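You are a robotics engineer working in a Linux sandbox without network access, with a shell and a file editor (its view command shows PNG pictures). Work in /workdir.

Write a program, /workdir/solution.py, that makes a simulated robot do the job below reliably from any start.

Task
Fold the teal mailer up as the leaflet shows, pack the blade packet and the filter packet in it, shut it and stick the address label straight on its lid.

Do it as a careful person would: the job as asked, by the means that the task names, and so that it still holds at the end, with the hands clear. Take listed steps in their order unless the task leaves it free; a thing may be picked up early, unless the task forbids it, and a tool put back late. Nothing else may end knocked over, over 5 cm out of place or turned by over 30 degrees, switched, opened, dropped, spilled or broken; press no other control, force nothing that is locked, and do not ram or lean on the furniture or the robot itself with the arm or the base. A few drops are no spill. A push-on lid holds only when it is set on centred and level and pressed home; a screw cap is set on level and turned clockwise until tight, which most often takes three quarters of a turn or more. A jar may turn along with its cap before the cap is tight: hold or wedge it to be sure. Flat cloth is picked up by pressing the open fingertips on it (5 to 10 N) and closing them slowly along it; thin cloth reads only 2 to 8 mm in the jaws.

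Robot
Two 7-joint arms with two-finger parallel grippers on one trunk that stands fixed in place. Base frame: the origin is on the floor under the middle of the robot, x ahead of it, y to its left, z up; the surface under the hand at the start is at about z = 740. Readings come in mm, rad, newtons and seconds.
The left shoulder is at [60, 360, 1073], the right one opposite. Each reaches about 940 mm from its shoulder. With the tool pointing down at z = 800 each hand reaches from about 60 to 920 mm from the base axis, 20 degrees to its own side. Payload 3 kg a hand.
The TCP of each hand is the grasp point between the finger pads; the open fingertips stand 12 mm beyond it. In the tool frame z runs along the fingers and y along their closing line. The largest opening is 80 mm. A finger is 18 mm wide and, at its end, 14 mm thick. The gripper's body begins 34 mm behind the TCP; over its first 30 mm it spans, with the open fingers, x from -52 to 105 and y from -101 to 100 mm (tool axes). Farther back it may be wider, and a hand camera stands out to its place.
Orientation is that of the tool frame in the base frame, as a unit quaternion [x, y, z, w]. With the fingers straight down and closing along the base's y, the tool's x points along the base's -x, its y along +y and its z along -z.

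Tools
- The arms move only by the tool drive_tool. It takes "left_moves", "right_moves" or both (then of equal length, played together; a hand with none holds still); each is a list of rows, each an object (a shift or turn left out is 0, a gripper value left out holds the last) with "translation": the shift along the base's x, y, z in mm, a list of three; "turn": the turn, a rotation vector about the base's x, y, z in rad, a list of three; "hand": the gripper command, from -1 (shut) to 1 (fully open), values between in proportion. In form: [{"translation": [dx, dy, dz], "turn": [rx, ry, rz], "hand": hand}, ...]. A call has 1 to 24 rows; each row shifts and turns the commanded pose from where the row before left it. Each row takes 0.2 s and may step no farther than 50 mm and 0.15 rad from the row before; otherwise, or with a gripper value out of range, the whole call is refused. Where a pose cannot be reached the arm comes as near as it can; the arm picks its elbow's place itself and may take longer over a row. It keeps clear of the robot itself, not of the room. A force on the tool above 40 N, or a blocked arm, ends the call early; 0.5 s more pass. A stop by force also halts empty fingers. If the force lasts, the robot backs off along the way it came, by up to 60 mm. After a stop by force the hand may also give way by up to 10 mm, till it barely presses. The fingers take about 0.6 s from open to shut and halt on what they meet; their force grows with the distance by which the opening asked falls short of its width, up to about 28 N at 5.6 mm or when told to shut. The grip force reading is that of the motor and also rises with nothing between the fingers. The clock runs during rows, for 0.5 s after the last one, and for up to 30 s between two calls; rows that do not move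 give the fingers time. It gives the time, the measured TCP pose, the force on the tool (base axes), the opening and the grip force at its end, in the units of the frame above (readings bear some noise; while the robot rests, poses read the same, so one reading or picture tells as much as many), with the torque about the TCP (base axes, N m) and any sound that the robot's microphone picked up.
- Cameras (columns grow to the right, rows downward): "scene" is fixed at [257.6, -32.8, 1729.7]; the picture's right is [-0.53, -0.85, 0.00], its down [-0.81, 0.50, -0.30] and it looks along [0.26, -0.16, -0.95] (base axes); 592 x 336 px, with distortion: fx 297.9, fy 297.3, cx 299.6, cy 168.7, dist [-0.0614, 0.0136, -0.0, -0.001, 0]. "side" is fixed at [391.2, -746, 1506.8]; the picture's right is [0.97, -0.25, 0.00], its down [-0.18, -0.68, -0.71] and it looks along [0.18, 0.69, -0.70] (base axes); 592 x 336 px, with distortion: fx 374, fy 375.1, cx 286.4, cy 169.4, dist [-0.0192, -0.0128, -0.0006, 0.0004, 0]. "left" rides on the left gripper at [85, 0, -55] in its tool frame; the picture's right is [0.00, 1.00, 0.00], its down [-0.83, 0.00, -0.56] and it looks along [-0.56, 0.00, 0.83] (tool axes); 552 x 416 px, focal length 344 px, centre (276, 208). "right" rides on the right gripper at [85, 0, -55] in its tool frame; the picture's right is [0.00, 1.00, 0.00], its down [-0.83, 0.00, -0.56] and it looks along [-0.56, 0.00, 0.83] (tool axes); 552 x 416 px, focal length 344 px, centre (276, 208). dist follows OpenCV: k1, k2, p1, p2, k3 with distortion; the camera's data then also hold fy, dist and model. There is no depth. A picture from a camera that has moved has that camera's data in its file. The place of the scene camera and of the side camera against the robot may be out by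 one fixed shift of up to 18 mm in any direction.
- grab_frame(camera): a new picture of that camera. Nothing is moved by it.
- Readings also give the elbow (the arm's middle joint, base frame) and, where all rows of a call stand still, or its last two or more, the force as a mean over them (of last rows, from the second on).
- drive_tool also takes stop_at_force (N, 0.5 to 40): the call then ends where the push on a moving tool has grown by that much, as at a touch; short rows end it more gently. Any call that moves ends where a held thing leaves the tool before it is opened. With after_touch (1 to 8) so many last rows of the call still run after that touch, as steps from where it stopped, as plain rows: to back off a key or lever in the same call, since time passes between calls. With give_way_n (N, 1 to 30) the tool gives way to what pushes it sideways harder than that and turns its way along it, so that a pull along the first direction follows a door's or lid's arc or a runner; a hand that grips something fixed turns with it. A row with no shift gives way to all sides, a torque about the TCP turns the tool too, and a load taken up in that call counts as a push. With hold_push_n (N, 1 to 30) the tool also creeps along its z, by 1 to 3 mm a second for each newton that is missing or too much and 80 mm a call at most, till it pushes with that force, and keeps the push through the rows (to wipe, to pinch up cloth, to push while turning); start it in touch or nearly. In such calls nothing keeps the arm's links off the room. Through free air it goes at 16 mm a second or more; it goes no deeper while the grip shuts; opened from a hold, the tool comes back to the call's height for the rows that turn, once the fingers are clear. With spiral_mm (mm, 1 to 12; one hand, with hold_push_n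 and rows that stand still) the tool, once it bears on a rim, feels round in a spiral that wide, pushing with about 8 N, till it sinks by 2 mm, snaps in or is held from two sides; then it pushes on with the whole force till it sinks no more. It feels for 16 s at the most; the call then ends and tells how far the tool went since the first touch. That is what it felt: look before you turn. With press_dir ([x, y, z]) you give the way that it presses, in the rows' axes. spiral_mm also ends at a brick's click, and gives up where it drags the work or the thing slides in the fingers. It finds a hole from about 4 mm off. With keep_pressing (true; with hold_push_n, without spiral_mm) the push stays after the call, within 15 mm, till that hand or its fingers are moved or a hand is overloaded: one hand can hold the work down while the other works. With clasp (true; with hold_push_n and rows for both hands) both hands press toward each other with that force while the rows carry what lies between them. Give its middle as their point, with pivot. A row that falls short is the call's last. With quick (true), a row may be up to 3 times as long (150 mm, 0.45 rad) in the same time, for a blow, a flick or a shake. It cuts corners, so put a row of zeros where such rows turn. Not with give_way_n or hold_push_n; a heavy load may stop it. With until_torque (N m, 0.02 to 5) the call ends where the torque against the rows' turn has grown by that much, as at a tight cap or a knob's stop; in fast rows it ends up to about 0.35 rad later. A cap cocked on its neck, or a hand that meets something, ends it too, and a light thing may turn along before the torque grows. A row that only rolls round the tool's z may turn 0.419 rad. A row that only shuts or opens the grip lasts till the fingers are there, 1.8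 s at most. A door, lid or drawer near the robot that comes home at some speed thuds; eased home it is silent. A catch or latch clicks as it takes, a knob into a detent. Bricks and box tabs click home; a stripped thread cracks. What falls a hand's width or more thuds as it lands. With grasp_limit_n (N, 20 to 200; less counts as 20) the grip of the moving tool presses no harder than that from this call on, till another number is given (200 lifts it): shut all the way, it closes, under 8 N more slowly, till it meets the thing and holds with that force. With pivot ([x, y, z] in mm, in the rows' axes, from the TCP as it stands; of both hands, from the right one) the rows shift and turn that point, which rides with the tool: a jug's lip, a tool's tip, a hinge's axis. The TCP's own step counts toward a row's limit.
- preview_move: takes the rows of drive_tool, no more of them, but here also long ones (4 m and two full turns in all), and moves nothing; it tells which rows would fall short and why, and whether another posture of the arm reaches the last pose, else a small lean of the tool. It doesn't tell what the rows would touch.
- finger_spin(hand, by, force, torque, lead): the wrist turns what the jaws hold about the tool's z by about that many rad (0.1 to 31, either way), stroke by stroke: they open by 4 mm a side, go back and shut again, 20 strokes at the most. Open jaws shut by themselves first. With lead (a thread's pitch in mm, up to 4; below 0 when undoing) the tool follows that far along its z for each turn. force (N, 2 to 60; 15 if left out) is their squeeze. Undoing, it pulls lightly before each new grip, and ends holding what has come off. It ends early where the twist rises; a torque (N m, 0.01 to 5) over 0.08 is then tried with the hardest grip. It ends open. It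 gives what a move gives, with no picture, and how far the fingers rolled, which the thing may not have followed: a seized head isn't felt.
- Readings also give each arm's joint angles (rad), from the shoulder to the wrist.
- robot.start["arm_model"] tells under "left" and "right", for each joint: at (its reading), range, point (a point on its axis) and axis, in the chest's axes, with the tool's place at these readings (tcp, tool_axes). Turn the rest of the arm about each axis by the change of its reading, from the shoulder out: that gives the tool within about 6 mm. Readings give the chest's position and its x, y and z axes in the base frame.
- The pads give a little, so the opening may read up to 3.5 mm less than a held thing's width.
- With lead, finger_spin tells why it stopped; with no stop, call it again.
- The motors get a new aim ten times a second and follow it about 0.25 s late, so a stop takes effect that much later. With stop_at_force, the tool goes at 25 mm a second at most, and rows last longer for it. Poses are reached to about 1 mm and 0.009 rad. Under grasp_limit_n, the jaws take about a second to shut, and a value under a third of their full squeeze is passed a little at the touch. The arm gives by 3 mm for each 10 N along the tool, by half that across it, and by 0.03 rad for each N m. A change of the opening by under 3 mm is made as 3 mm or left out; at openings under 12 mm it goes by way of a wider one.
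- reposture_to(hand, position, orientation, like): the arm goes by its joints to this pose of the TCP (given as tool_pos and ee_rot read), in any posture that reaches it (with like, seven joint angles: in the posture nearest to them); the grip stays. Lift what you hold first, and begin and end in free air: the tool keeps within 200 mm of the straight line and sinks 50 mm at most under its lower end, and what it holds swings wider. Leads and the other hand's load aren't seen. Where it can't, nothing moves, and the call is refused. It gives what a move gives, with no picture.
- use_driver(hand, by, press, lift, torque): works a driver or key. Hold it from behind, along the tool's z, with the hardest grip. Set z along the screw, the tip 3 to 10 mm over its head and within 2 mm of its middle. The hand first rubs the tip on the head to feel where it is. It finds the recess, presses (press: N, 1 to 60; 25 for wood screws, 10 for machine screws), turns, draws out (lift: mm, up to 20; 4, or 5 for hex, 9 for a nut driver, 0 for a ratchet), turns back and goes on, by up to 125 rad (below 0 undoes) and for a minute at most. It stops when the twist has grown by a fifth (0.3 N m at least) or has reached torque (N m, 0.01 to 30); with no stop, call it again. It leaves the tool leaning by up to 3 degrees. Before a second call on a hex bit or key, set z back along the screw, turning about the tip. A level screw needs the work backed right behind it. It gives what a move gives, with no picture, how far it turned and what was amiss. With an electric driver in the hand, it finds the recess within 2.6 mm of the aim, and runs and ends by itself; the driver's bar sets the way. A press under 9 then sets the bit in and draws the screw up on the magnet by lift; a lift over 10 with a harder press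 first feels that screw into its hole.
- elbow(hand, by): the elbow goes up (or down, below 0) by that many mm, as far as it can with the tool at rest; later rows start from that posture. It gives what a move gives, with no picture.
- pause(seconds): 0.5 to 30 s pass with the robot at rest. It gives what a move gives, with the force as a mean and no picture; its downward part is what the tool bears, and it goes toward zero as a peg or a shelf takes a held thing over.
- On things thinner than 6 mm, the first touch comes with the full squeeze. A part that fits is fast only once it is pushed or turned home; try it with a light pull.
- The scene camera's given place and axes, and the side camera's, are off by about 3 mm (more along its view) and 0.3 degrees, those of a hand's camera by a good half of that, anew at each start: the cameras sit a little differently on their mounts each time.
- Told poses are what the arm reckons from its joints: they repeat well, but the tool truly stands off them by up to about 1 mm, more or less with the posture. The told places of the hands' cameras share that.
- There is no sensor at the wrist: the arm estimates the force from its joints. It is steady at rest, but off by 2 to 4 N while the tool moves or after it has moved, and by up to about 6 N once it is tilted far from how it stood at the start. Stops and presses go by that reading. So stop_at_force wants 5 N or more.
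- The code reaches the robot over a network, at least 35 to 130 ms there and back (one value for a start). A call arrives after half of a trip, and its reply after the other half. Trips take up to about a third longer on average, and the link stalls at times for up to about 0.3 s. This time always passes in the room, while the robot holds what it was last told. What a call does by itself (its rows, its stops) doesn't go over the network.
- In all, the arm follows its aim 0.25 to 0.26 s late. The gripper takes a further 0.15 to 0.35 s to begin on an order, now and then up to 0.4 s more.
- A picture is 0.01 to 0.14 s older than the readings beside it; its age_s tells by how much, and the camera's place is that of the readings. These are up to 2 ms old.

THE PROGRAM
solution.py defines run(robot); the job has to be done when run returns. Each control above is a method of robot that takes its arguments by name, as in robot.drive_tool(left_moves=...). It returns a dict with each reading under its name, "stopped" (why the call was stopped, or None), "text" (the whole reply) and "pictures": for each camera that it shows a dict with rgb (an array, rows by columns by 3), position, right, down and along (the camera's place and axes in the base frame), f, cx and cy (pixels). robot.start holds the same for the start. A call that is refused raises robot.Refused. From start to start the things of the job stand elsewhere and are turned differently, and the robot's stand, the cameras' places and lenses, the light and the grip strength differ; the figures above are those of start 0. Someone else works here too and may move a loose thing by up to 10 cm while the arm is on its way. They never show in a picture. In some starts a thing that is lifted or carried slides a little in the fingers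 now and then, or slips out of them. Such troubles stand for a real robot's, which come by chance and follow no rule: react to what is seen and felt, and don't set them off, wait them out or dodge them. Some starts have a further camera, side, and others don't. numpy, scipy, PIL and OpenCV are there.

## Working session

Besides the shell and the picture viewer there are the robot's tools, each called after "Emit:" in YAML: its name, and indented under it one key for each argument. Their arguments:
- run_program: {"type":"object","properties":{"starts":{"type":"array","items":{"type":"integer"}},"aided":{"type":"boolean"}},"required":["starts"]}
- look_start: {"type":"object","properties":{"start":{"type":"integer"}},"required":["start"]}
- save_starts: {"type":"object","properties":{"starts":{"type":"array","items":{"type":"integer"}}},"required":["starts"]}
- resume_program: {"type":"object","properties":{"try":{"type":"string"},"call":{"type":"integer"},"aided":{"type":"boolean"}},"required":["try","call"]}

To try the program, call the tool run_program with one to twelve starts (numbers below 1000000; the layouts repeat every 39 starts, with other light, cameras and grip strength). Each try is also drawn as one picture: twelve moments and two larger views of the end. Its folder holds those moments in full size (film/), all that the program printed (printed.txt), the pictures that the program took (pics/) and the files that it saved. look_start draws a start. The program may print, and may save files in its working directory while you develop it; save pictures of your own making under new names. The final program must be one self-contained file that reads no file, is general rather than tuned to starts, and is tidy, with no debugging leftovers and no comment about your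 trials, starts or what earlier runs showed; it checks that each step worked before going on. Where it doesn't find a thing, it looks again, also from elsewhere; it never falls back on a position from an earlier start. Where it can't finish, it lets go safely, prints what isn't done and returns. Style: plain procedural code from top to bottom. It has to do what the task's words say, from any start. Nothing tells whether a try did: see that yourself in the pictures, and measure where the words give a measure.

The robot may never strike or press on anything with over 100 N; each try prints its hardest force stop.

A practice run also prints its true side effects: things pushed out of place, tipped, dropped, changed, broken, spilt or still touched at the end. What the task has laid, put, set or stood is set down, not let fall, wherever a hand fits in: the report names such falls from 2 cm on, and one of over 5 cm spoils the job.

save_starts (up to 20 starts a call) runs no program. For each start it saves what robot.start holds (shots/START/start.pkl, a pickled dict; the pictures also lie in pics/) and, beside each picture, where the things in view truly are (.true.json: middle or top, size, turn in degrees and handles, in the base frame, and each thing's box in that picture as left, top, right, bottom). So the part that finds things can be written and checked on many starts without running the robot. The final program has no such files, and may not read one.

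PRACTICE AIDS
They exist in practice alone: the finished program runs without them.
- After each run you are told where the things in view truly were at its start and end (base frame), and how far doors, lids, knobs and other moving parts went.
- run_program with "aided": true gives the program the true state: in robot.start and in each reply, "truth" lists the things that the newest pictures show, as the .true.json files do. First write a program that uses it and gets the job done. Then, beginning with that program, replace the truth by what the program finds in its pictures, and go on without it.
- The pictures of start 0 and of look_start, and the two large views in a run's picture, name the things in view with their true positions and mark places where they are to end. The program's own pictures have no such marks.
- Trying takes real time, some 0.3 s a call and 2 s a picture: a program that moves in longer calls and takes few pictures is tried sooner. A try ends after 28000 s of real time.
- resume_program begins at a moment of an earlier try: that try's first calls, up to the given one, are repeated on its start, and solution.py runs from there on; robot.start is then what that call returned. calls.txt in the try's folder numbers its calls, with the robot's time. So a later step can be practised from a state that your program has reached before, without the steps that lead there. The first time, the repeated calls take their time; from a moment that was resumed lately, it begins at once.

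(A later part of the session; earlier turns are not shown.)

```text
Trouble with folding the front: stopped in row 8 (right hand): the force on the tool passed its limit at 40 N (the readings are from after the stop); the commanded pose is now the measured one
The mailer is folded, packed, shut and labelled.

start 915: the program ran to its end; ended at 1002 s after 502 calls; force stops 0; side effects: none; picture: runs/090_start915/film.png
truly, at the start (base frame, mm): teal mailer middle [614.0, -49.0, 741.0], turned -81.0 degrees; blade packet middle [684.0, 180.0, 748.0], turned 119.0 degrees; teal mailer inside top [618.0, -48.0, 743.0], turned -81.0 degrees; filter packet middle [548.0, 260.0, 748.0], turned -124.0 degrees; address label middle [693.0, -324.0, 815.0], turned -94.0 degrees; label feeder middle [738.0, -327.0, 777.0], turned -94.0 degrees; teal mailer right inner wall middle [643.0, -228.0, 741.0], turned to 0.0 degrees (shut 90.0, open 0.0); teal mailer right wall top middle [638.0, -197.0, 741.0], turned to 0.0 degrees (shut 90.0, open 0.0); teal mailer right outer wall middle [633.0, -165.0, 741.0], turned to -0.0 degrees (shut 90.0, open 0.0); teal mailer right front ear middle [551.0, -169.0, 741.0], turned to -0.0 degrees (shut 90.0, open 0.0); teal mailer right back ear middle [712.0, -143.0, 741.0], turned to 0.0 degrees (shut 90.0, open 0.0); teal mailer right lid wing middle [793.0, -119.0, 741.0], turned to 0.0 degrees (shut 90.0, open 0.0); teal mailer left inner wall middle [585.0, 130.0, 741.0], turned to 0.0 degrees (shut 90.0, open 0.0); teal mailer front wall middle [532.0, -62.0, 741.0], turned to 0.0 degrees (shut 90.0, open 0.0); teal mailer back wall middle [696.0, -36.0, 741.0], turned to -0.0 degrees (shut 90.0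, open 0.0); teal mailer left wall top middle [590.0, 99.0, 741.0], turned to 0.0 degrees (shut 90.0, open 0.0)
truly, at the end (base frame, mm): teal mailer middle [532.0, -39.0, 741.0], turned 86.0 degrees; blade packet middle [504.0, -39.0, 751.0], turned 87.0 degrees; teal mailer inside top [528.0, -38.0, 743.0], turned 86.0 degrees; filter packet middle [547.0, -39.0, 751.0], turned -93.0 degrees; address label middle [532.0, -18.0, 799.0], turned -93.0 degrees; teal mailer left wall top middle [526.0, -124.0, 800.0], turned to 88.8 degrees (shut 90.0, open 0.0); teal mailer right wall top middle [538.0, 46.0, 800.0], turned to 88.1 degrees (shut 90.0, open 0.0); teal mailer left outer wall middle [526.0, -127.0, 771.0], turned to 89.5 degrees (shut 90.0, open 0.0); teal mailer left lid wing middle [526.0, -115.0, 776.0], turned to 91.6 degrees (shut 90.0, open 0.0); teal mailer right outer wall middle [538.0, 50.0, 771.0], turned to 89.5 degrees (shut 90.0, open 0.0); teal mailer left front ear middle [557.0, -126.0, 769.0], turned to 89.5 degrees (shut 90.0, open 0.0); teal mailer right lid wing middle [536.0, 37.0, 776.0], turned to 93.9 degrees (shut 90.0, open 0.0); teal mailer left inner wall middle [527.0, -120.0, 771.0], turned to 90.5 degrees (shut 90.0, open 0.0); teal mailer right inner wall middle [537.0, 42.0, 771.0], turned to 91.2 degrees (shut 90.0, open 0.0); teal mailer right back ear middle [508.0, 48.0, 769.0], turned to 89.5 degrees (shut 90.0, open 0.0); teal mailer left back ear middle [497.0, -122.0, 769.0], turned to 89.5 degrees (shut 90.0, open 0.0)
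truly, parts that move: teal mailer right inner wall turns from 90 (shut) to 0 (open) degrees: 0 at the start, -0.3 to 110.4 on the way, 91.2 at the end; teal mailer right wall top turns from 90 (shut) to 0 (open) degrees: 0 at the start, -0.5 to 98.6 on the way, 88.1 at the end; teal mailer right outer wall turns from 90 (shut) to 0 (open) degrees: -0 at the start, -0.2 to 90.4 on the way, 89.5 at the end; teal mailer right front ear turns from 90 (shut) to 0 (open) degrees: -0 at the start, -59 to 149.9 on the way, 89.5 at the end; teal mailer right back ear turns from 90 (shut) to 0 (open) degrees: 0 at the start, -1.4 to 135.8 on the way, 89.5 at the end; teal mailer right lid wing turns from 90 (shut) to 0 (open) degrees: 0 at the start, 0 to 157.8 on the way, 93.9 at the end; teal mailer left inner wall turns from 90 (shut) to 0 (open) degrees: 0 at the start, 0 to 108.2 on the way, 90.5 at the end; teal mailer front wall turns from 90 (shut) to 0 (open) degrees: 0 at the start, 0 to 154.9 on the way, 89.4 at the end
The mailer is folded, packed, shut and labelled.

start 917: the program ran to its end; ended at 992 s after 488 calls; force stops 0; side effects: none; picture: runs/090_start917/film.png
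truly, at the start (base frame, mm): teal mailer middle [539.0, 8.0, 741.0], turned -118.0 degrees; blade packet middle [593.0, 264.0, 748.0], turned -23.0 degrees; teal mailer inside top [542.0, 6.0, 743.0], turned -118.0 degrees; filter packet middle [730.0, 193.0, 748.0], turned -96.0 degrees; address label middle [685.0, -400.0, 815.0], turned -108.0 degrees; teal mailer right back ear middle [561.0, -126.0, 741.0], turned to 0.0 degrees (shut 90.0, open 0.0); teal mailer right lid wing middle [639.0, -156.0, 741.0], turned to 0.0 degrees (shut 90.0, open 0.0); teal mailer right inner wall middle [454.0, -153.0, 741.0], turned to 0.0 degrees (shut 90.0, open 0.0); teal mailer right wall top middle [469.0, -125.0, 741.0], turned to 0.0 degrees (shut 90.0, open 0.0); teal mailer right outer wall middle [484.0, -96.0, 741.0], turned to -0.0 degrees (shut 90.0, open 0.0); teal mailer back wall middle [612.0, -31.0, 741.0], turned to -0.0 degrees (shut 90.0, open 0.0); yellow charging plug middle [624.0, 331.0, 746.0], turned -90.0 degrees; teal mailer lid middle [684.0, -68.0, 741.0], turned to -0.0 degrees (shut 90.0, open 0.0); yellow charging plug middle [624.0, 379.0, 746.0], turned -90.0 degrees; teal mailer right front ear middle [416.0, -50.0, 741.0], turned to -0.0 degrees (shut 90.0, open 0.0); teal mailer left inner wall middle [623.0, 169.0, 741.0], turned to 0.0 degrees (shut 90.0, open 0.0)
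truly, at the end (base frame, mm): teal mailer middle [538.0, -44.0, 741.0], turned 87.0 degrees; blade packet middle [510.0, -40.0, 751.0], turned -93.0 degrees; teal mailer inside top [534.0, -44.0, 743.0], turned 87.0 degrees; filter packet middle [554.0, -45.0, 751.0], turned 87.0 degrees; address label middle [536.0, -23.0, 799.0], turned -92.0 degrees; teal mailer left wall top middle [534.0, -129.0, 800.0], turned to 88.4 degrees (shut 90.0, open 0.0); teal mailer right wall top middle [542.0, 41.0, 800.0], turned to 89.3 degrees (shut 90.0, open 0.0); teal mailer left outer wall middle [534.0, -132.0, 771.0], turned to 89.5 degrees (shut 90.0, open 0.0); teal mailer left lid wing middle [534.0, -120.0, 776.0], turned to 92.1 degrees (shut 90.0, open 0.0); teal mailer right outer wall middle [543.0, 45.0, 771.0], turned to 89.5 degrees (shut 90.0, open 0.0); teal mailer right lid wing middle [541.0, 33.0, 776.0], turned to 91.7 degrees (shut 90.0, open 0.0); teal mailer left inner wall middle [534.0, -125.0, 771.0], turned to 90.9 degrees (shut 90.0, open 0.0); teal mailer left front ear middle [564.0, -130.0, 769.0], turned to 89.5 degrees (shut 90.0, open 0.0); teal mailer right inner wall middle [542.0, 38.0, 771.0], turned to 90.0 degrees (shut 90.0, open 0.0); teal mailer right back ear middle [513.0, 43.0, 769.0], turned to 89.5 degrees (shut 90.0, open 0.0); teal mailer left back ear middle [504.0, -127.0, 769.0], turned to 89.5 degrees (shut 90.0, open 0.0)
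truly, parts that move: teal mailer right back ear turns from 90 (shut) to 0 (open) degrees: 0 at the start, -1.3 to 135.1 on the way, 89.5 at the end; teal mailer right lid wing turns from 90 (shut) to 0 (open) degrees: 0 at the start, 0 to 154.5 on the way, 91.7 at the end; teal mailer right inner wall turns from 90 (shut) to 0 (open) degrees: 0 at the start, -0.3 to 108.7 on the way, 90 at the end; teal mailer right wall top turns from 90 (shut) to 0 (open) degrees: 0 at the start, -0.3 to 99.3 on the way, 89.3 at the end; teal mailer right outer wall turns from 90 (shut) to 0 (open) degrees: -0 at the start, -1.4 to 90.4 on the way, 89.5 at the end; teal mailer back wall turns from 90 (shut) to 0 (open) degrees: -0 at the start, -0.1 to 135.6 on the way, 91.3 at the end; teal mailer lid turns from 90 (shut) to 0 (open) degrees: -0 at the start, -132.5 to 91.5 on the way, 91.2 at the end; teal mailer right front ear turns from 90 (shut) to 0 (open) degrees: -0 at the start, -59.8 to 151.2 on the way, 89.5 at the end
The mailer is folded, packed, shut and labelled.

start 921: the program ran to its end; ended at 1043 s after 519 calls; force stops 0; side effects: none; picture: runs/090_start921/film.png
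truly, at the start (base frame, mm): teal mailer middle [512.0, -50.0, 741.0], turned -80.0 degrees; blade packet middle [577.0, 313.0, 748.0], turned -33.0 degrees; teal mailer inside top [516.0, -49.0, 743.0], turned -80.0 degrees; filter packet middle [793.0, 122.0, 748.0], turned -174.0 degrees; address label middle [644.0, -334.0, 815.0], turned -117.0 degrees; teal mailer left inner wall middle [479.0, 129.0, 741.0], turned to 0.0 degrees (shut 90.0, open 0.0); teal mailer left back ear middle [573.0, 71.0, 741.0], turned to 0.0 degrees (shut 90.0, open 0.0); teal mailer left wall top middle [485.0, 97.0, 741.0], turned to 0.0 degrees (shut 90.0, open 0.0); teal mailer left lid wing middle [657.0, 76.0, 741.0], turned to 0.0 degrees (shut 90.0, open 0.0); teal mailer right inner wall middle [544.0, -229.0, 741.0], turned to 0.0 degrees (shut 90.0, open 0.0); teal mailer right wall top middle [539.0, -198.0, 741.0], turned to 0.0 degrees (shut 90.0, open 0.0); yellow charging plug middle [674.0, 381.0, 746.0], turned -90.0 degrees; teal mailer right outer wall middle [533.0, -166.0, 741.0], turned to -0.0 degrees (shut 90.0, open 0.0); teal mailer left outer wall middle [491.0, 66.0, 741.0], turned to -0.0 degrees (shut 90.0, open 0.0); red charging lead middle [553.0, 405.0, 743.0]; teal mailer right front ear middle [451.0, -172.0, 741.0], turned to -0.0 degrees (shut 90.0, open 0.0)
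truly, at the end (base frame, mm): teal mailer middle [533.0, -42.0, 741.0], turned 86.0 degrees; blade packet middle [504.0, -40.0, 751.0], turned -95.0 degrees; teal mailer inside top [529.0, -41.0, 743.0], turned 86.0 degrees; filter packet middle [548.0, -42.0, 751.0], turned -94.0 degrees; address label middle [530.0, -22.0, 799.0], turned -95.0 degrees; teal mailer left wall top middle [527.0, -127.0, 800.0], turned to 88.9 degrees (shut 90.0, open 0.0); teal mailer right wall top middle [540.0, 43.0, 800.0], turned to 88.7 degrees (shut 90.0, open 0.0); teal mailer left outer wall middle [527.0, -130.0, 771.0], turned to 89.5 degrees (shut 90.0, open 0.0); teal mailer right outer wall middle [540.0, 47.0, 771.0], turned to 89.5 degrees (shut 90.0, open 0.0); teal mailer right lid wing middle [538.0, 35.0, 776.0], turned to 91.7 degrees (shut 90.0, open 0.0); teal mailer left lid wing middle [527.0, -117.0, 776.0], turned to 92.5 degrees (shut 90.0, open 0.0); teal mailer left front ear middle [557.0, -129.0, 769.0], turned to 89.5 degrees (shut 90.0, open 0.0); teal mailer left inner wall middle [527.0, -123.0, 771.0], turned to 90.4 degrees (shut 90.0, open 0.0); teal mailer right inner wall middle [539.0, 40.0, 771.0], turned to 90.6 degrees (shut 90.0, open 0.0); teal mailer right back ear middle [510.0, 45.0, 769.0], turned to 89.5 degrees (shut 90.0, open 0.0); label feeder middle [685.0, -354.0, 777.0], turned -117.0 degrees
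truly, parts that move: teal mailer left inner wall turns from 90 (shut) to 0 (open) degrees: 0 at the start, 0 to 111 on the way, 90.4 at the end; teal mailer left back ear turns from 90 (shut) to 0 (open) degrees: 0 at the start, -1.5 to 134.9 on the way, 89.5 at the end; teal mailer left wall top turns from 90 (shut) to 0 (open) degrees: 0 at the start, 0 to 98.6 on the way, 88.9 at the end; teal mailer left lid wing turns from 90 (shut) to 0 (open) degrees: 0 at the start, 0 to 155.8 on the way, 92.5 at the end; teal mailer right inner wall turns from 90 (shut) to 0 (open) degrees: 0 at the start, -0.4 to 111 on the way, 90.6 at the end; teal mailer right wall top turns from 90 (shut) to 0 (open) degrees: 0 at the start, -0.5 to 99 on the way, 88.7 at the end; teal mailer right outer wall turns from 90 (shut) to 0 (open) degrees: -0 at the start, -1.5 to 90.4 on the way, 89.5 at the end; teal mailer left outer wall turns from 90 (shut) to 0 (open) degrees: -0 at the start, -0 to 90.4 on the way, 89.5 at the end
Trouble with packing the filter packet: stopped in row 5 (left hand): the held thing left the tool; the commanded pose is now the measured one
The mailer is folded, packed, shut and labelled.

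start 927: the program ran to its end; ended at 1117 s after 568 calls; force stops 0; side effects: none; picture: runs/090_start927/film.png
truly, at the start (base frame, mm): teal mailer middle [728.0, 52.0, 741.0], turned 75.0 degrees; blade packet middle [629.0, 313.0, 748.0], turned -176.0 degrees; teal mailer inside top [724.0, 53.0, 743.0], turned 75.0 degrees; filter packet middle [785.0, 358.0, 748.0], turned -96.0 degrees; address label middle [651.0, -228.0, 815.0], turned -112.0 degrees; teal mailer right lid wing middle [593.0, 189.0, 741.0], turned to 0.0 degrees (shut 90.0, open 0.0); label feeder middle [693.0, -245.0, 777.0], turned -112.0 degrees; teal mailer right back ear middle [676.0, 178.0, 741.0], turned to 0.0 degrees (shut 90.0, open 0.0); teal mailer right inner wall middle [774.0, 228.0, 741.0], turned to 0.0 degrees (shut 90.0, open 0.0); teal mailer right wall top middle [766.0, 197.0, 741.0], turned to 0.0 degrees (shut 90.0, open 0.0); teal mailer left inner wall middle [682.0, -124.0, 741.0], turned to 0.0 degrees (shut 90.0, open 0.0); teal mailer right outer wall middle [757.0, 166.0, 741.0], turned to -0.0 degrees (shut 90.0, open 0.0); yellow charging plug middle [724.0, 481.0, 746.0], turned -90.0 degrees; red charging lead middle [603.0, 505.0, 743.0]; teal mailer left wall top middle [690.0, -93.0, 741.0], turned to 0.0 degrees (shut 90.0, open 0.0); teal mailer left back ear middle [621.0, -32.0, 741.0], turned to 0.0 degrees (shut 90.0, open 0.0)
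truly, at the end (base frame, mm): teal mailer middle [531.0, 4.0, 741.0], turned 83.0 degrees; blade packet middle [508.0, 4.0, 751.0], turned 84.0 degrees; teal mailer inside top [527.0, 4.0, 743.0], turned 83.0 degrees; filter packet middle [547.0, 1.0, 751.0], turned 83.0 degrees; address label middle [535.0, 23.0, 799.0], turned -96.0 degrees; teal mailer right wall top middle [541.0, 88.0, 800.0], turned to 90.1 degrees (shut 90.0, open 0.0); teal mailer left wall top middle [521.0, -81.0, 800.0], turned to 89.6 degrees (shut 90.0, open 0.0); teal mailer right outer wall middle [541.0, 92.0, 771.0], turned to 89.5 degrees (shut 90.0, open 0.0); label feeder middle [693.0, -245.0, 777.0], turned -112.0 degrees; teal mailer left outer wall middle [521.0, -84.0, 771.0], turned to 89.5 degrees (shut 90.0, open 0.0); teal mailer right lid wing middle [539.0, 79.0, 776.0], turned to 93.2 degrees (shut 90.0, open 0.0); teal mailer left lid wing middle [522.0, -72.0, 776.0], turned to 91.5 degrees (shut 90.0, open 0.0); teal mailer left front ear middle [552.0, -84.0, 769.0], turned to 89.5 degrees (shut 90.0, open 0.0); teal mailer right inner wall middle [540.0, 84.0, 771.0], turned to 89.2 degrees (shut 90.0, open 0.0); teal mailer left inner wall middle [522.0, -77.0, 771.0], turned to 89.7 degrees (shut 90.0, open 0.0); teal mailer right front ear middle [571.0, 85.0, 769.0], turned to 89.5 degrees (shut 90.0, open 0.0)
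truly, parts that move: teal mailer right lid wing turns from 90 (shut) to 0 (open) degrees: 0 at the start, 0 to 156.9 on the way, 93.2 at the end; teal mailer right back ear turns from 90 (shut) to 0 (open) degrees: 0 at the start, 0 to 135.5 on the way, 89.5 at the end; teal mailer right inner wall turns from 90 (shut) to 0 (open) degrees: 0 at the start, -0.5 to 109.5 on the way, 89.2 at the end; teal mailer right wall top turns from 90 (shut) to 0 (open) degrees: 0 at the start, -0.5 to 98.9 on the way, 90.1 at the end; teal mailer left inner wall turns from 90 (shut) to 0 (open) degrees: 0 at the start, 0 to 108.4 on the way, 89.7 at the end; teal mailer right outer wall turns from 90 (shut) to 0 (open) degrees: -0 at the start, -1.3 to 90.4 on the way, 89.5 at the end; teal mailer left wall top turns from 90 (shut) to 0 (open) degrees: 0 at the start, 0 to 98.5 on the way, 89.6 at the end; teal mailer left back ear turns from 90 (shut) to 0 (open) degrees: 0 at the start, -0.6 to 134.1 on the way, 89.5 at the end
The mailer is folded, packed, shut and labelled.
```

```bash
cd /workdir && ls runs/090_start911 runs/090_start911/film && cat runs/090_start911/printed.txt | cut -c1-200 && grep -n "" runs/090_start911/calls.txt | sed -n '200,345p' | cut -c1-170
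```

```text
runs/090_start911:
calls.txt
film
film.png
pics
printed.txt
solution.py

runs/090_start911/film:
00_0s.png
01_26s.png
02_56s.png
03_82s.png
04_108s.png
05_142s.png
06_203s.png
07_260s.png
08_342s.png
09_423s.png
10_556s.png
11_666s.png
Trouble with folding the left wing: stopped in row 6 (left hand): the force on the tool passed its limit at 44 N (the readings are from after the stop); the commanded pose is now the measured one
Trouble with folding the left wing: stopped in row 6 (left hand): the force on the tool passed its limit at 44 N (the readings are from after the stop); the commanded pose is now the measured one
Trouble with folding the left wing: stopped in row 10 (right hand): the force on the tool passed its limit at 40 N (the readings are from after the stop); the commanded pose is now the measured one
Trouble with folding the left wing: stopped in row 6 (left hand): the force on the tool passed its limit at 44 N (the readings are from after the stop); the commanded pose is now the measured one
Trouble with folding the left wing: stopped in row 6 (left hand): the force on the tool passed its limit at 44 N (the readings are from after the stop); the commanded pose is now the measured one
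Trouble with folding the left wing: stopped in row 6 (left hand): the force on the tool passed its limit at 46 N (the readings are from after the stop); the commanded pose is now the measured one
Stopped (gave up on folding the left wing). Not done: folding the mailer, packing it, shutting it, labelling it.
200:200 425.3 s drive_tool
201:201 426.3 s drive_tool
202:202 427.3 s drive_tool
203:203 429.4 s reposture_to
204:204 430.4 s reposture_to
205:205 432.4 s drive_tool
206:206 432.5 s grab_frame
207:207 432.7 s grab_frame
208:208 437.9 s reposture_to
209:209 439.4 s drive_tool
210:210 441.2 s reposture_to
211:211 442.4 s drive_tool
212:212 444.0 s drive_tool
213:213 446.3 s drive_tool
214:214 448.3 s drive_tool
215:215 450.8 s drive_tool
216:216 453.7 s drive_tool
217:217 455.5 s drive_tool
218:218 457.2 s drive_tool
219:219 458.4 s drive_tool
220:220 459.8 s drive_tool
221:221 461.1 s drive_tool
222:222 464.8 s reposture_to
223:223 466.7 s reposture_to
224:224 468.7 s drive_tool
225:225 468.8 s grab_frame
226:226 469.0 s grab_frame
227:227 473.3 s reposture_to
228:228 474.2 s reposture_to
229:229 475.7 s drive_tool
230:230 475.8 s grab_frame
231:231 476.0 s grab_frame
232:232 481.1 s reposture_to
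233:233 482.6 s drive_tool
234:234 484.4 s reposture_to
235:235 485.6 s drive_tool
236:236 487.2 s drive_tool
237:237 489.5 s drive_tool
238:238 491.5 s drive_tool
239:239 493.9 s drive_tool
240:240 496.6 s drive_tool
241:241 498.0 s drive_tool
242:242 500.3 s drive_tool
243:243 502.2 s drive_tool
244:244 504.0 s drive_tool
245:245 505.9 s drive_tool
246:246 507.5 s drive_tool
247:247 508.7 s drive_tool
248:248 510.2 s drive_tool
249:249 511.4 s drive_tool
250:250 515.2 s reposture_to
251:251 517.1 s reposture_to
252:252 519.3 s drive_tool
253:253 519.5 s grab_frame
254:254 519.6 s grab_frame
255:255 526.2 s reposture_to
256:256 527.2 s reposture_to
257:257 528.6 s drive_tool
258:258 528.8 s grab_frame
259:259 528.9 s grab_frame
260:260 532.3 s reposture_to
261:261 533.6 s drive_tool
262:262 535.2 s drive_tool
263:263 537.2 s drive_tool
264:264 538.9 s drive_tool
265:265 540.5 s drive_tool
266:266 542.4 s drive_tool
267:267 543.4 s drive_tool
268:268 544.4 s drive_tool
269:269 546.5 s reposture_to
270:270 547.5 s reposture_to
271:271 549.3 s drive_tool
272:272 549.4 s grab_frame
273:273 549.6 s grab_frame
274:274 554.8 s reposture_to
275:275 556.4 s drive_tool
276:276 558.1 s reposture_to
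277:277 559.4 s drive_tool
278:278 561.0 s drive_tool
279:279 563.3 s drive_tool
280:280 565.3 s drive_tool
281:281 567.7 s drive_tool
282:282 570.4 s drive_tool
283:283 571.8 s drive_tool
284:284 574.1 s drive_tool
285:285 575.9 s drive_tool
286:286 577.7 s drive_tool
287:287 579.8 s drive_tool
288:288 581.2 s drive_tool
289:289 582.6 s drive_tool
290:290 584.2 s drive_tool
291:291 585.5 s drive_tool
292:292 589.3 s reposture_to
293:293 591.2 s reposture_to
294:294 593.6 s drive_tool
295:295 593.8 s grab_frame
296:296 593.9 s grab_frame
297:297 600.4 s reposture_to
298:298 601.4 s reposture_to
299:299 602.8 s drive_tool
300:300 603.0 s grab_frame
301:301 603.1 s grab_frame
302:302 606.0 s reposture_to
303:303 607.2 s drive_tool
304:304 608.8 s drive_tool
305:305 611.0 s drive_tool
306:306 612.5 s drive_tool
307:307 614.1 s drive_tool
308:308 616.0 s drive_tool
309:309 617.2 s drive_tool
310:310 618.2 s drive_tool
311:311 620.3 s reposture_to
312:312 621.3 s reposture_to
313:313 623.4 s drive_tool
314:314 623.5 s grab_frame
315:315 623.6 s grab_frame
316:316 628.8 s reposture_to
317:317 630.6 s drive_tool
318:318 632.3 s reposture_to
319:319 633.5 s drive_tool
320:320 635.2 s drive_tool
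321:321 637.4 s drive_tool
322:322 639.5 s drive_tool
323:323 641.9 s drive_tool
324:324 644.5 s drive_tool
325:325 646.0 s drive_tool
326:326 648.2 s drive_tool
327:327 650.0 s drive_tool
328:328 651.9 s drive_tool
329:329 653.3 s drive_tool
330:330 654.6 s drive_tool
331:331 656.2 s drive_tool
332:332 657.5 s drive_tool
333:333 661.2 s reposture_to
334:334 663.1 s reposture_to
335:335 665.6 s drive_tool
336:336 665.7 s grab_frame
337:337 665.9 s grab_frame
```

View /workdir/runs/090_start911/film.png

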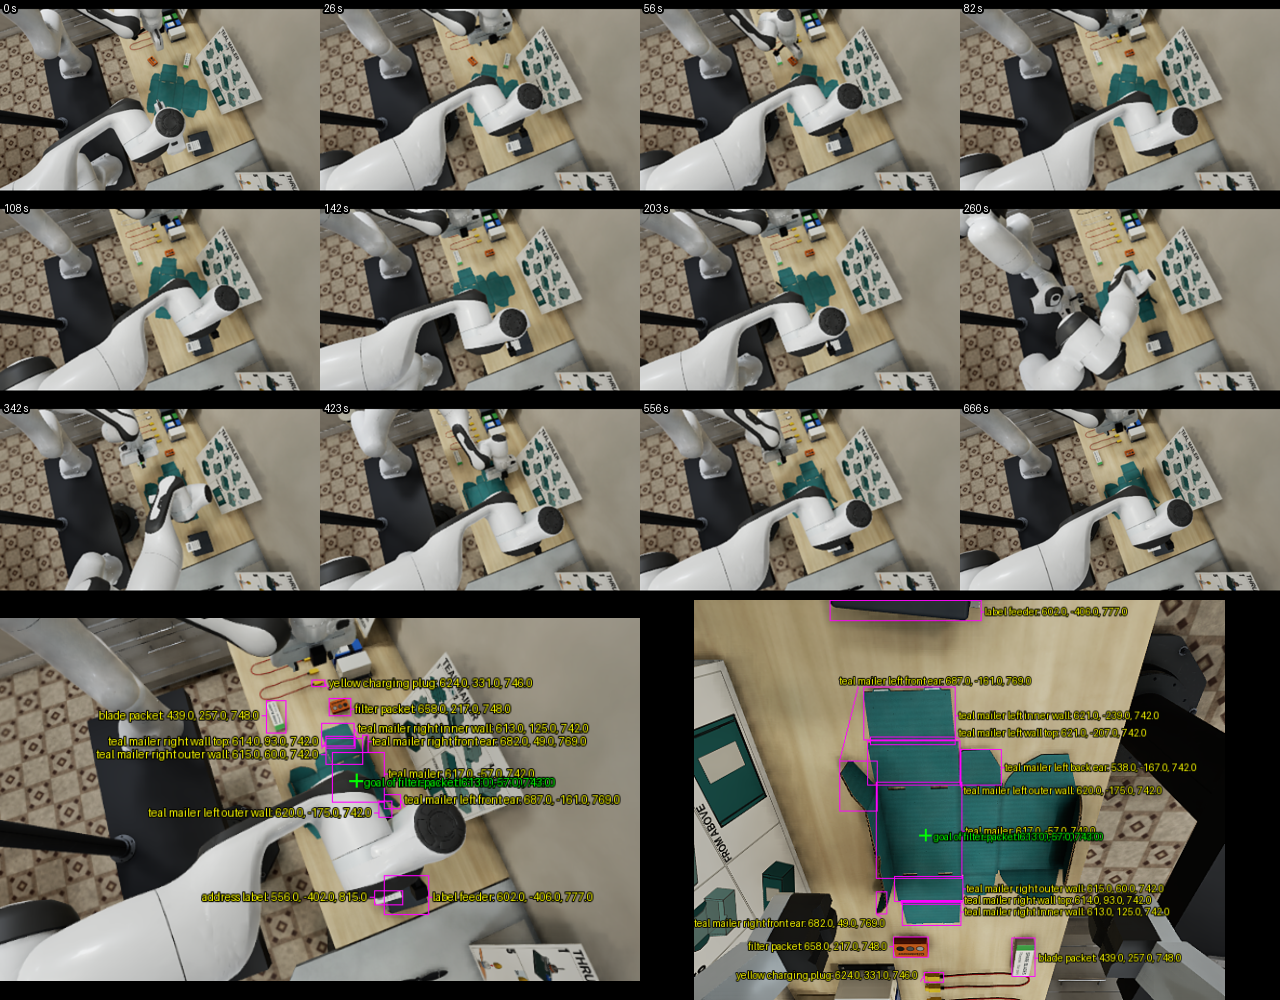

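```bash
cd /workdir && grep -n "^def " src/c_steps.py src/d_run.py | cut -c1-140 && cat src/d_run.py
```

```text
src/c_steps.py:4:def mid_lane(yaw):
src/c_steps.py:11:def route(goal, turn):
src/c_steps.py:19:def riding(hand, poses, lift=0):
src/c_steps.py:29:def now_at(pose):
src/c_steps.py:34:def feeder_rim():
src/c_steps.py:39:def feeder_reach(x0, x1):
src/c_steps.py:45:def room_for_caging():
src/c_steps.py:51:def caging_stretch(pose):
src/c_steps.py:55:def near_enough(pose):
src/c_steps.py:62:def draw_nearer():
src/c_steps.py:73:def skim(hands):
src/c_steps.py:88:def nudge_from_feeder():
src/c_steps.py:102:def push_flat(goal):
src/c_steps.py:124:def carry(hand, goal, lift=12, turn=0):
src/c_steps.py:133:def turn_round(hand, panel, goal):
src/c_steps.py:145:def pinch_front(hand, u):
src/c_steps.py:151:def pinch_tuck(hand, u, lean, posture):
src/c_steps.py:156:def nearer_hand():
src/c_steps.py:160:def bring(x, y, yaw, within=(5, 12, 3)):
src/c_steps.py:191:def bring_over_edge(panel, within=(3, 12, 3)):
src/c_steps.py:197:def fold_at_edge(panel):
src/c_steps.py:229:def fold_wing(hand):
src/c_steps.py:257:def fold_back_wall():
src/c_steps.py:288:def bring_for_side(room):
src/c_steps.py:294:def fold_back_ear(hand):
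src/c_steps.py:317:def fold_front_ear(hand):
src/c_steps.py:331:def fold_ears(hand):
src/c_steps.py:344:def pinch_back_upright(hand):
src/c_steps.py:354:def raise_flap(hand, pivot):
src/c_steps.py:376:def astride_wall(hand, u, z, gap, lean=0):
src/c_steps.py:381:def catch_flap(hand):
src/c_steps.py:388:def roll_flap(hand):
src/c_steps.py:393:def squeeze_wall(hand):
src/c_steps.py:403:def press_tabs(hand):
src/c_steps.py:421:def fold_side(hand):
src/c_steps.py:444:def side_locked(hand):
src/c_steps.py:448:def ears_in(hand):
src/c_steps.py:454:def on_packet(hold, pose, height=0, gap=None):
src/c_steps.py:460:def travel(hold, pose, height, gap=None, step=35):
src/c_steps.py:468:def come_over(name, ways):
src/c_steps.py:492:def leave_packet(name, pose):
src/c_steps.py:502:def drag_clear(name):
src/c_steps.py:512:def check_packet_held():
src/c_steps.py:517:def take_packet(name, plain):
src/c_steps.py:530:def set_packet_down(hold, pose, height):
src/c_steps.py:536:def easy_to_take(name, plain):
src/c_steps.py:541:def out_of_lane(name):
src/c_steps.py:545:def move_aside(name):
src/c_steps.py:556:def bring_for_packing():
src/c_steps.py:561:def pack(name):
src/c_steps.py:594:def packed(name):
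src/c_steps.py:602:def raise_lid():
src/c_steps.py:632:def shut_lid():
src/c_steps.py:673:def in_reach(hand, way):
src/c_steps.py:678:def come_to_label():
src/c_steps.py:696:def peel_label():
src/c_steps.py:711:def unwind_wrist():
src/c_steps.py:719:def lay_label():
src/c_steps.py:748:def check_label():
src/c_steps.py:756:def dab_label():
src/d_run.py:4:def ensure(what, done, step, *arguments, before_retry=None):
src/d_run.py:26:def make_room(names):
src/d_run.py:32:def check_lane():
src/d_run.py:39:def choose_lane():
src/d_run.py:45:def fold_mailer():
src/d_run.py:58:def run(robot):

# ---------------------------------------------------------------- the job

def ensure(what, done, step, *arguments, before_retry=None):
    """Do a step until the pictures show it done; after trouble, back off and look before going on."""
    for attempt in range(6):
        if done():
            return
        if attempt and before_retry:
            before_retry()
        try:
            step(*arguments)
        except Trouble as trouble:
            print(f'Trouble with {what}: {trouble}')
            if S['label grip']:
                rise(HANDS)
                continue
            withdraw()
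            look()
            if step in (move_aside, pack):
                look_for_packet(*arguments)
    if not done():
        raise Trouble(f'gave up on {what}')


def make_room(names):
    for name in names:
        ensure(f'making room by the {name} packet', lambda: out_of_lane(name), move_aside, name)
    look()


def check_lane():
    """Find the packets again, and take any that has come into the mailer's way out of it."""
    for name in PACKETS:
        look_for_packet(name)
    make_room([name for name in PACKETS if not out_of_lane(name)])


def choose_lane():
    """The y at which the blank and the hands beside it stay clear of the feeder."""
    edge = S['edge']
    return max(-60, feeder_reach(edge, edge + 500) + 252, feeder_reach(edge, edge + 190) + 295)


def fold_mailer():
    folds, see_to = S['folds'], partial(ensure, before_retry=check_lane)
    for panel in ('tuck', 'front') if wrap(S['pose']['mailer'][2]) > 0 else ('front', 'tuck'):
        see_to(f'folding the {panel}', lambda: folds[panel] > 78, fold_at_edge, panel)
    see_to('turning the mailer', lambda: wrap(S['pose']['mailer'][2]) > 0, bring_over_edge, 'tuck')
    for hand in HANDS:
        see_to(f'folding the {hand} wing', lambda: folds['wing', side(hand)] > 78, fold_wing, hand)
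    see_to('folding the back wall', lambda: folds['back'] > 42, fold_back_wall)
    for hand in HANDS:
        see_to(f'folding the {hand} ears', lambda: ears_in(hand), fold_ears, hand)
        see_to(f'locking the {hand} side wall', lambda: side_locked(hand) and S['latched'][hand], fold_side, hand)


def run(robot):
    S.update(robot=robot, reply=robot.start, aim={}, pressing=set(), clicks=0, pose={}, hoped={}, dabbed=False,
             folds=dict.fromkeys(FOLDS, 0.0), balance=dict.fromkeys(HANDS, np.ones(3, np.float32)))
    S['latched'], S['label grip'], S['blocked'] = dict.fromkeys(HANDS, False), None, []
    take_aim(HANDS)
    use_frame((0, 0, 0))
    todo = ['folding the mailer', 'packing it', 'shutting it', 'labelling it']
    try:
        from_any([620, 550, 670], survey)
        S['lane'] = choose_lane()
        make_room(PACKETS)
        fold_mailer()
        todo.pop(0)
        for name in PACKETS:
            ensure(f'packing the {name} packet', lambda: packed(name), pack, name)
        todo.pop(0)
        ensure('shutting the lid', lambda: S['folds']['lid'] > 74, shut_lid)
        todo.pop(0)
        ensure('laying the label on', lambda: label_on_lid() is not None, lay_label)
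        ensure('pressing the label down', lambda: S['dabbed'], dab_label)
        check_label()
        print('The mailer is folded, packed, shut and labelled.')
    except Trouble as trouble:
        withdraw()
        print(f'Stopped ({trouble}). Not done: {", ".join(todo)}.')
```

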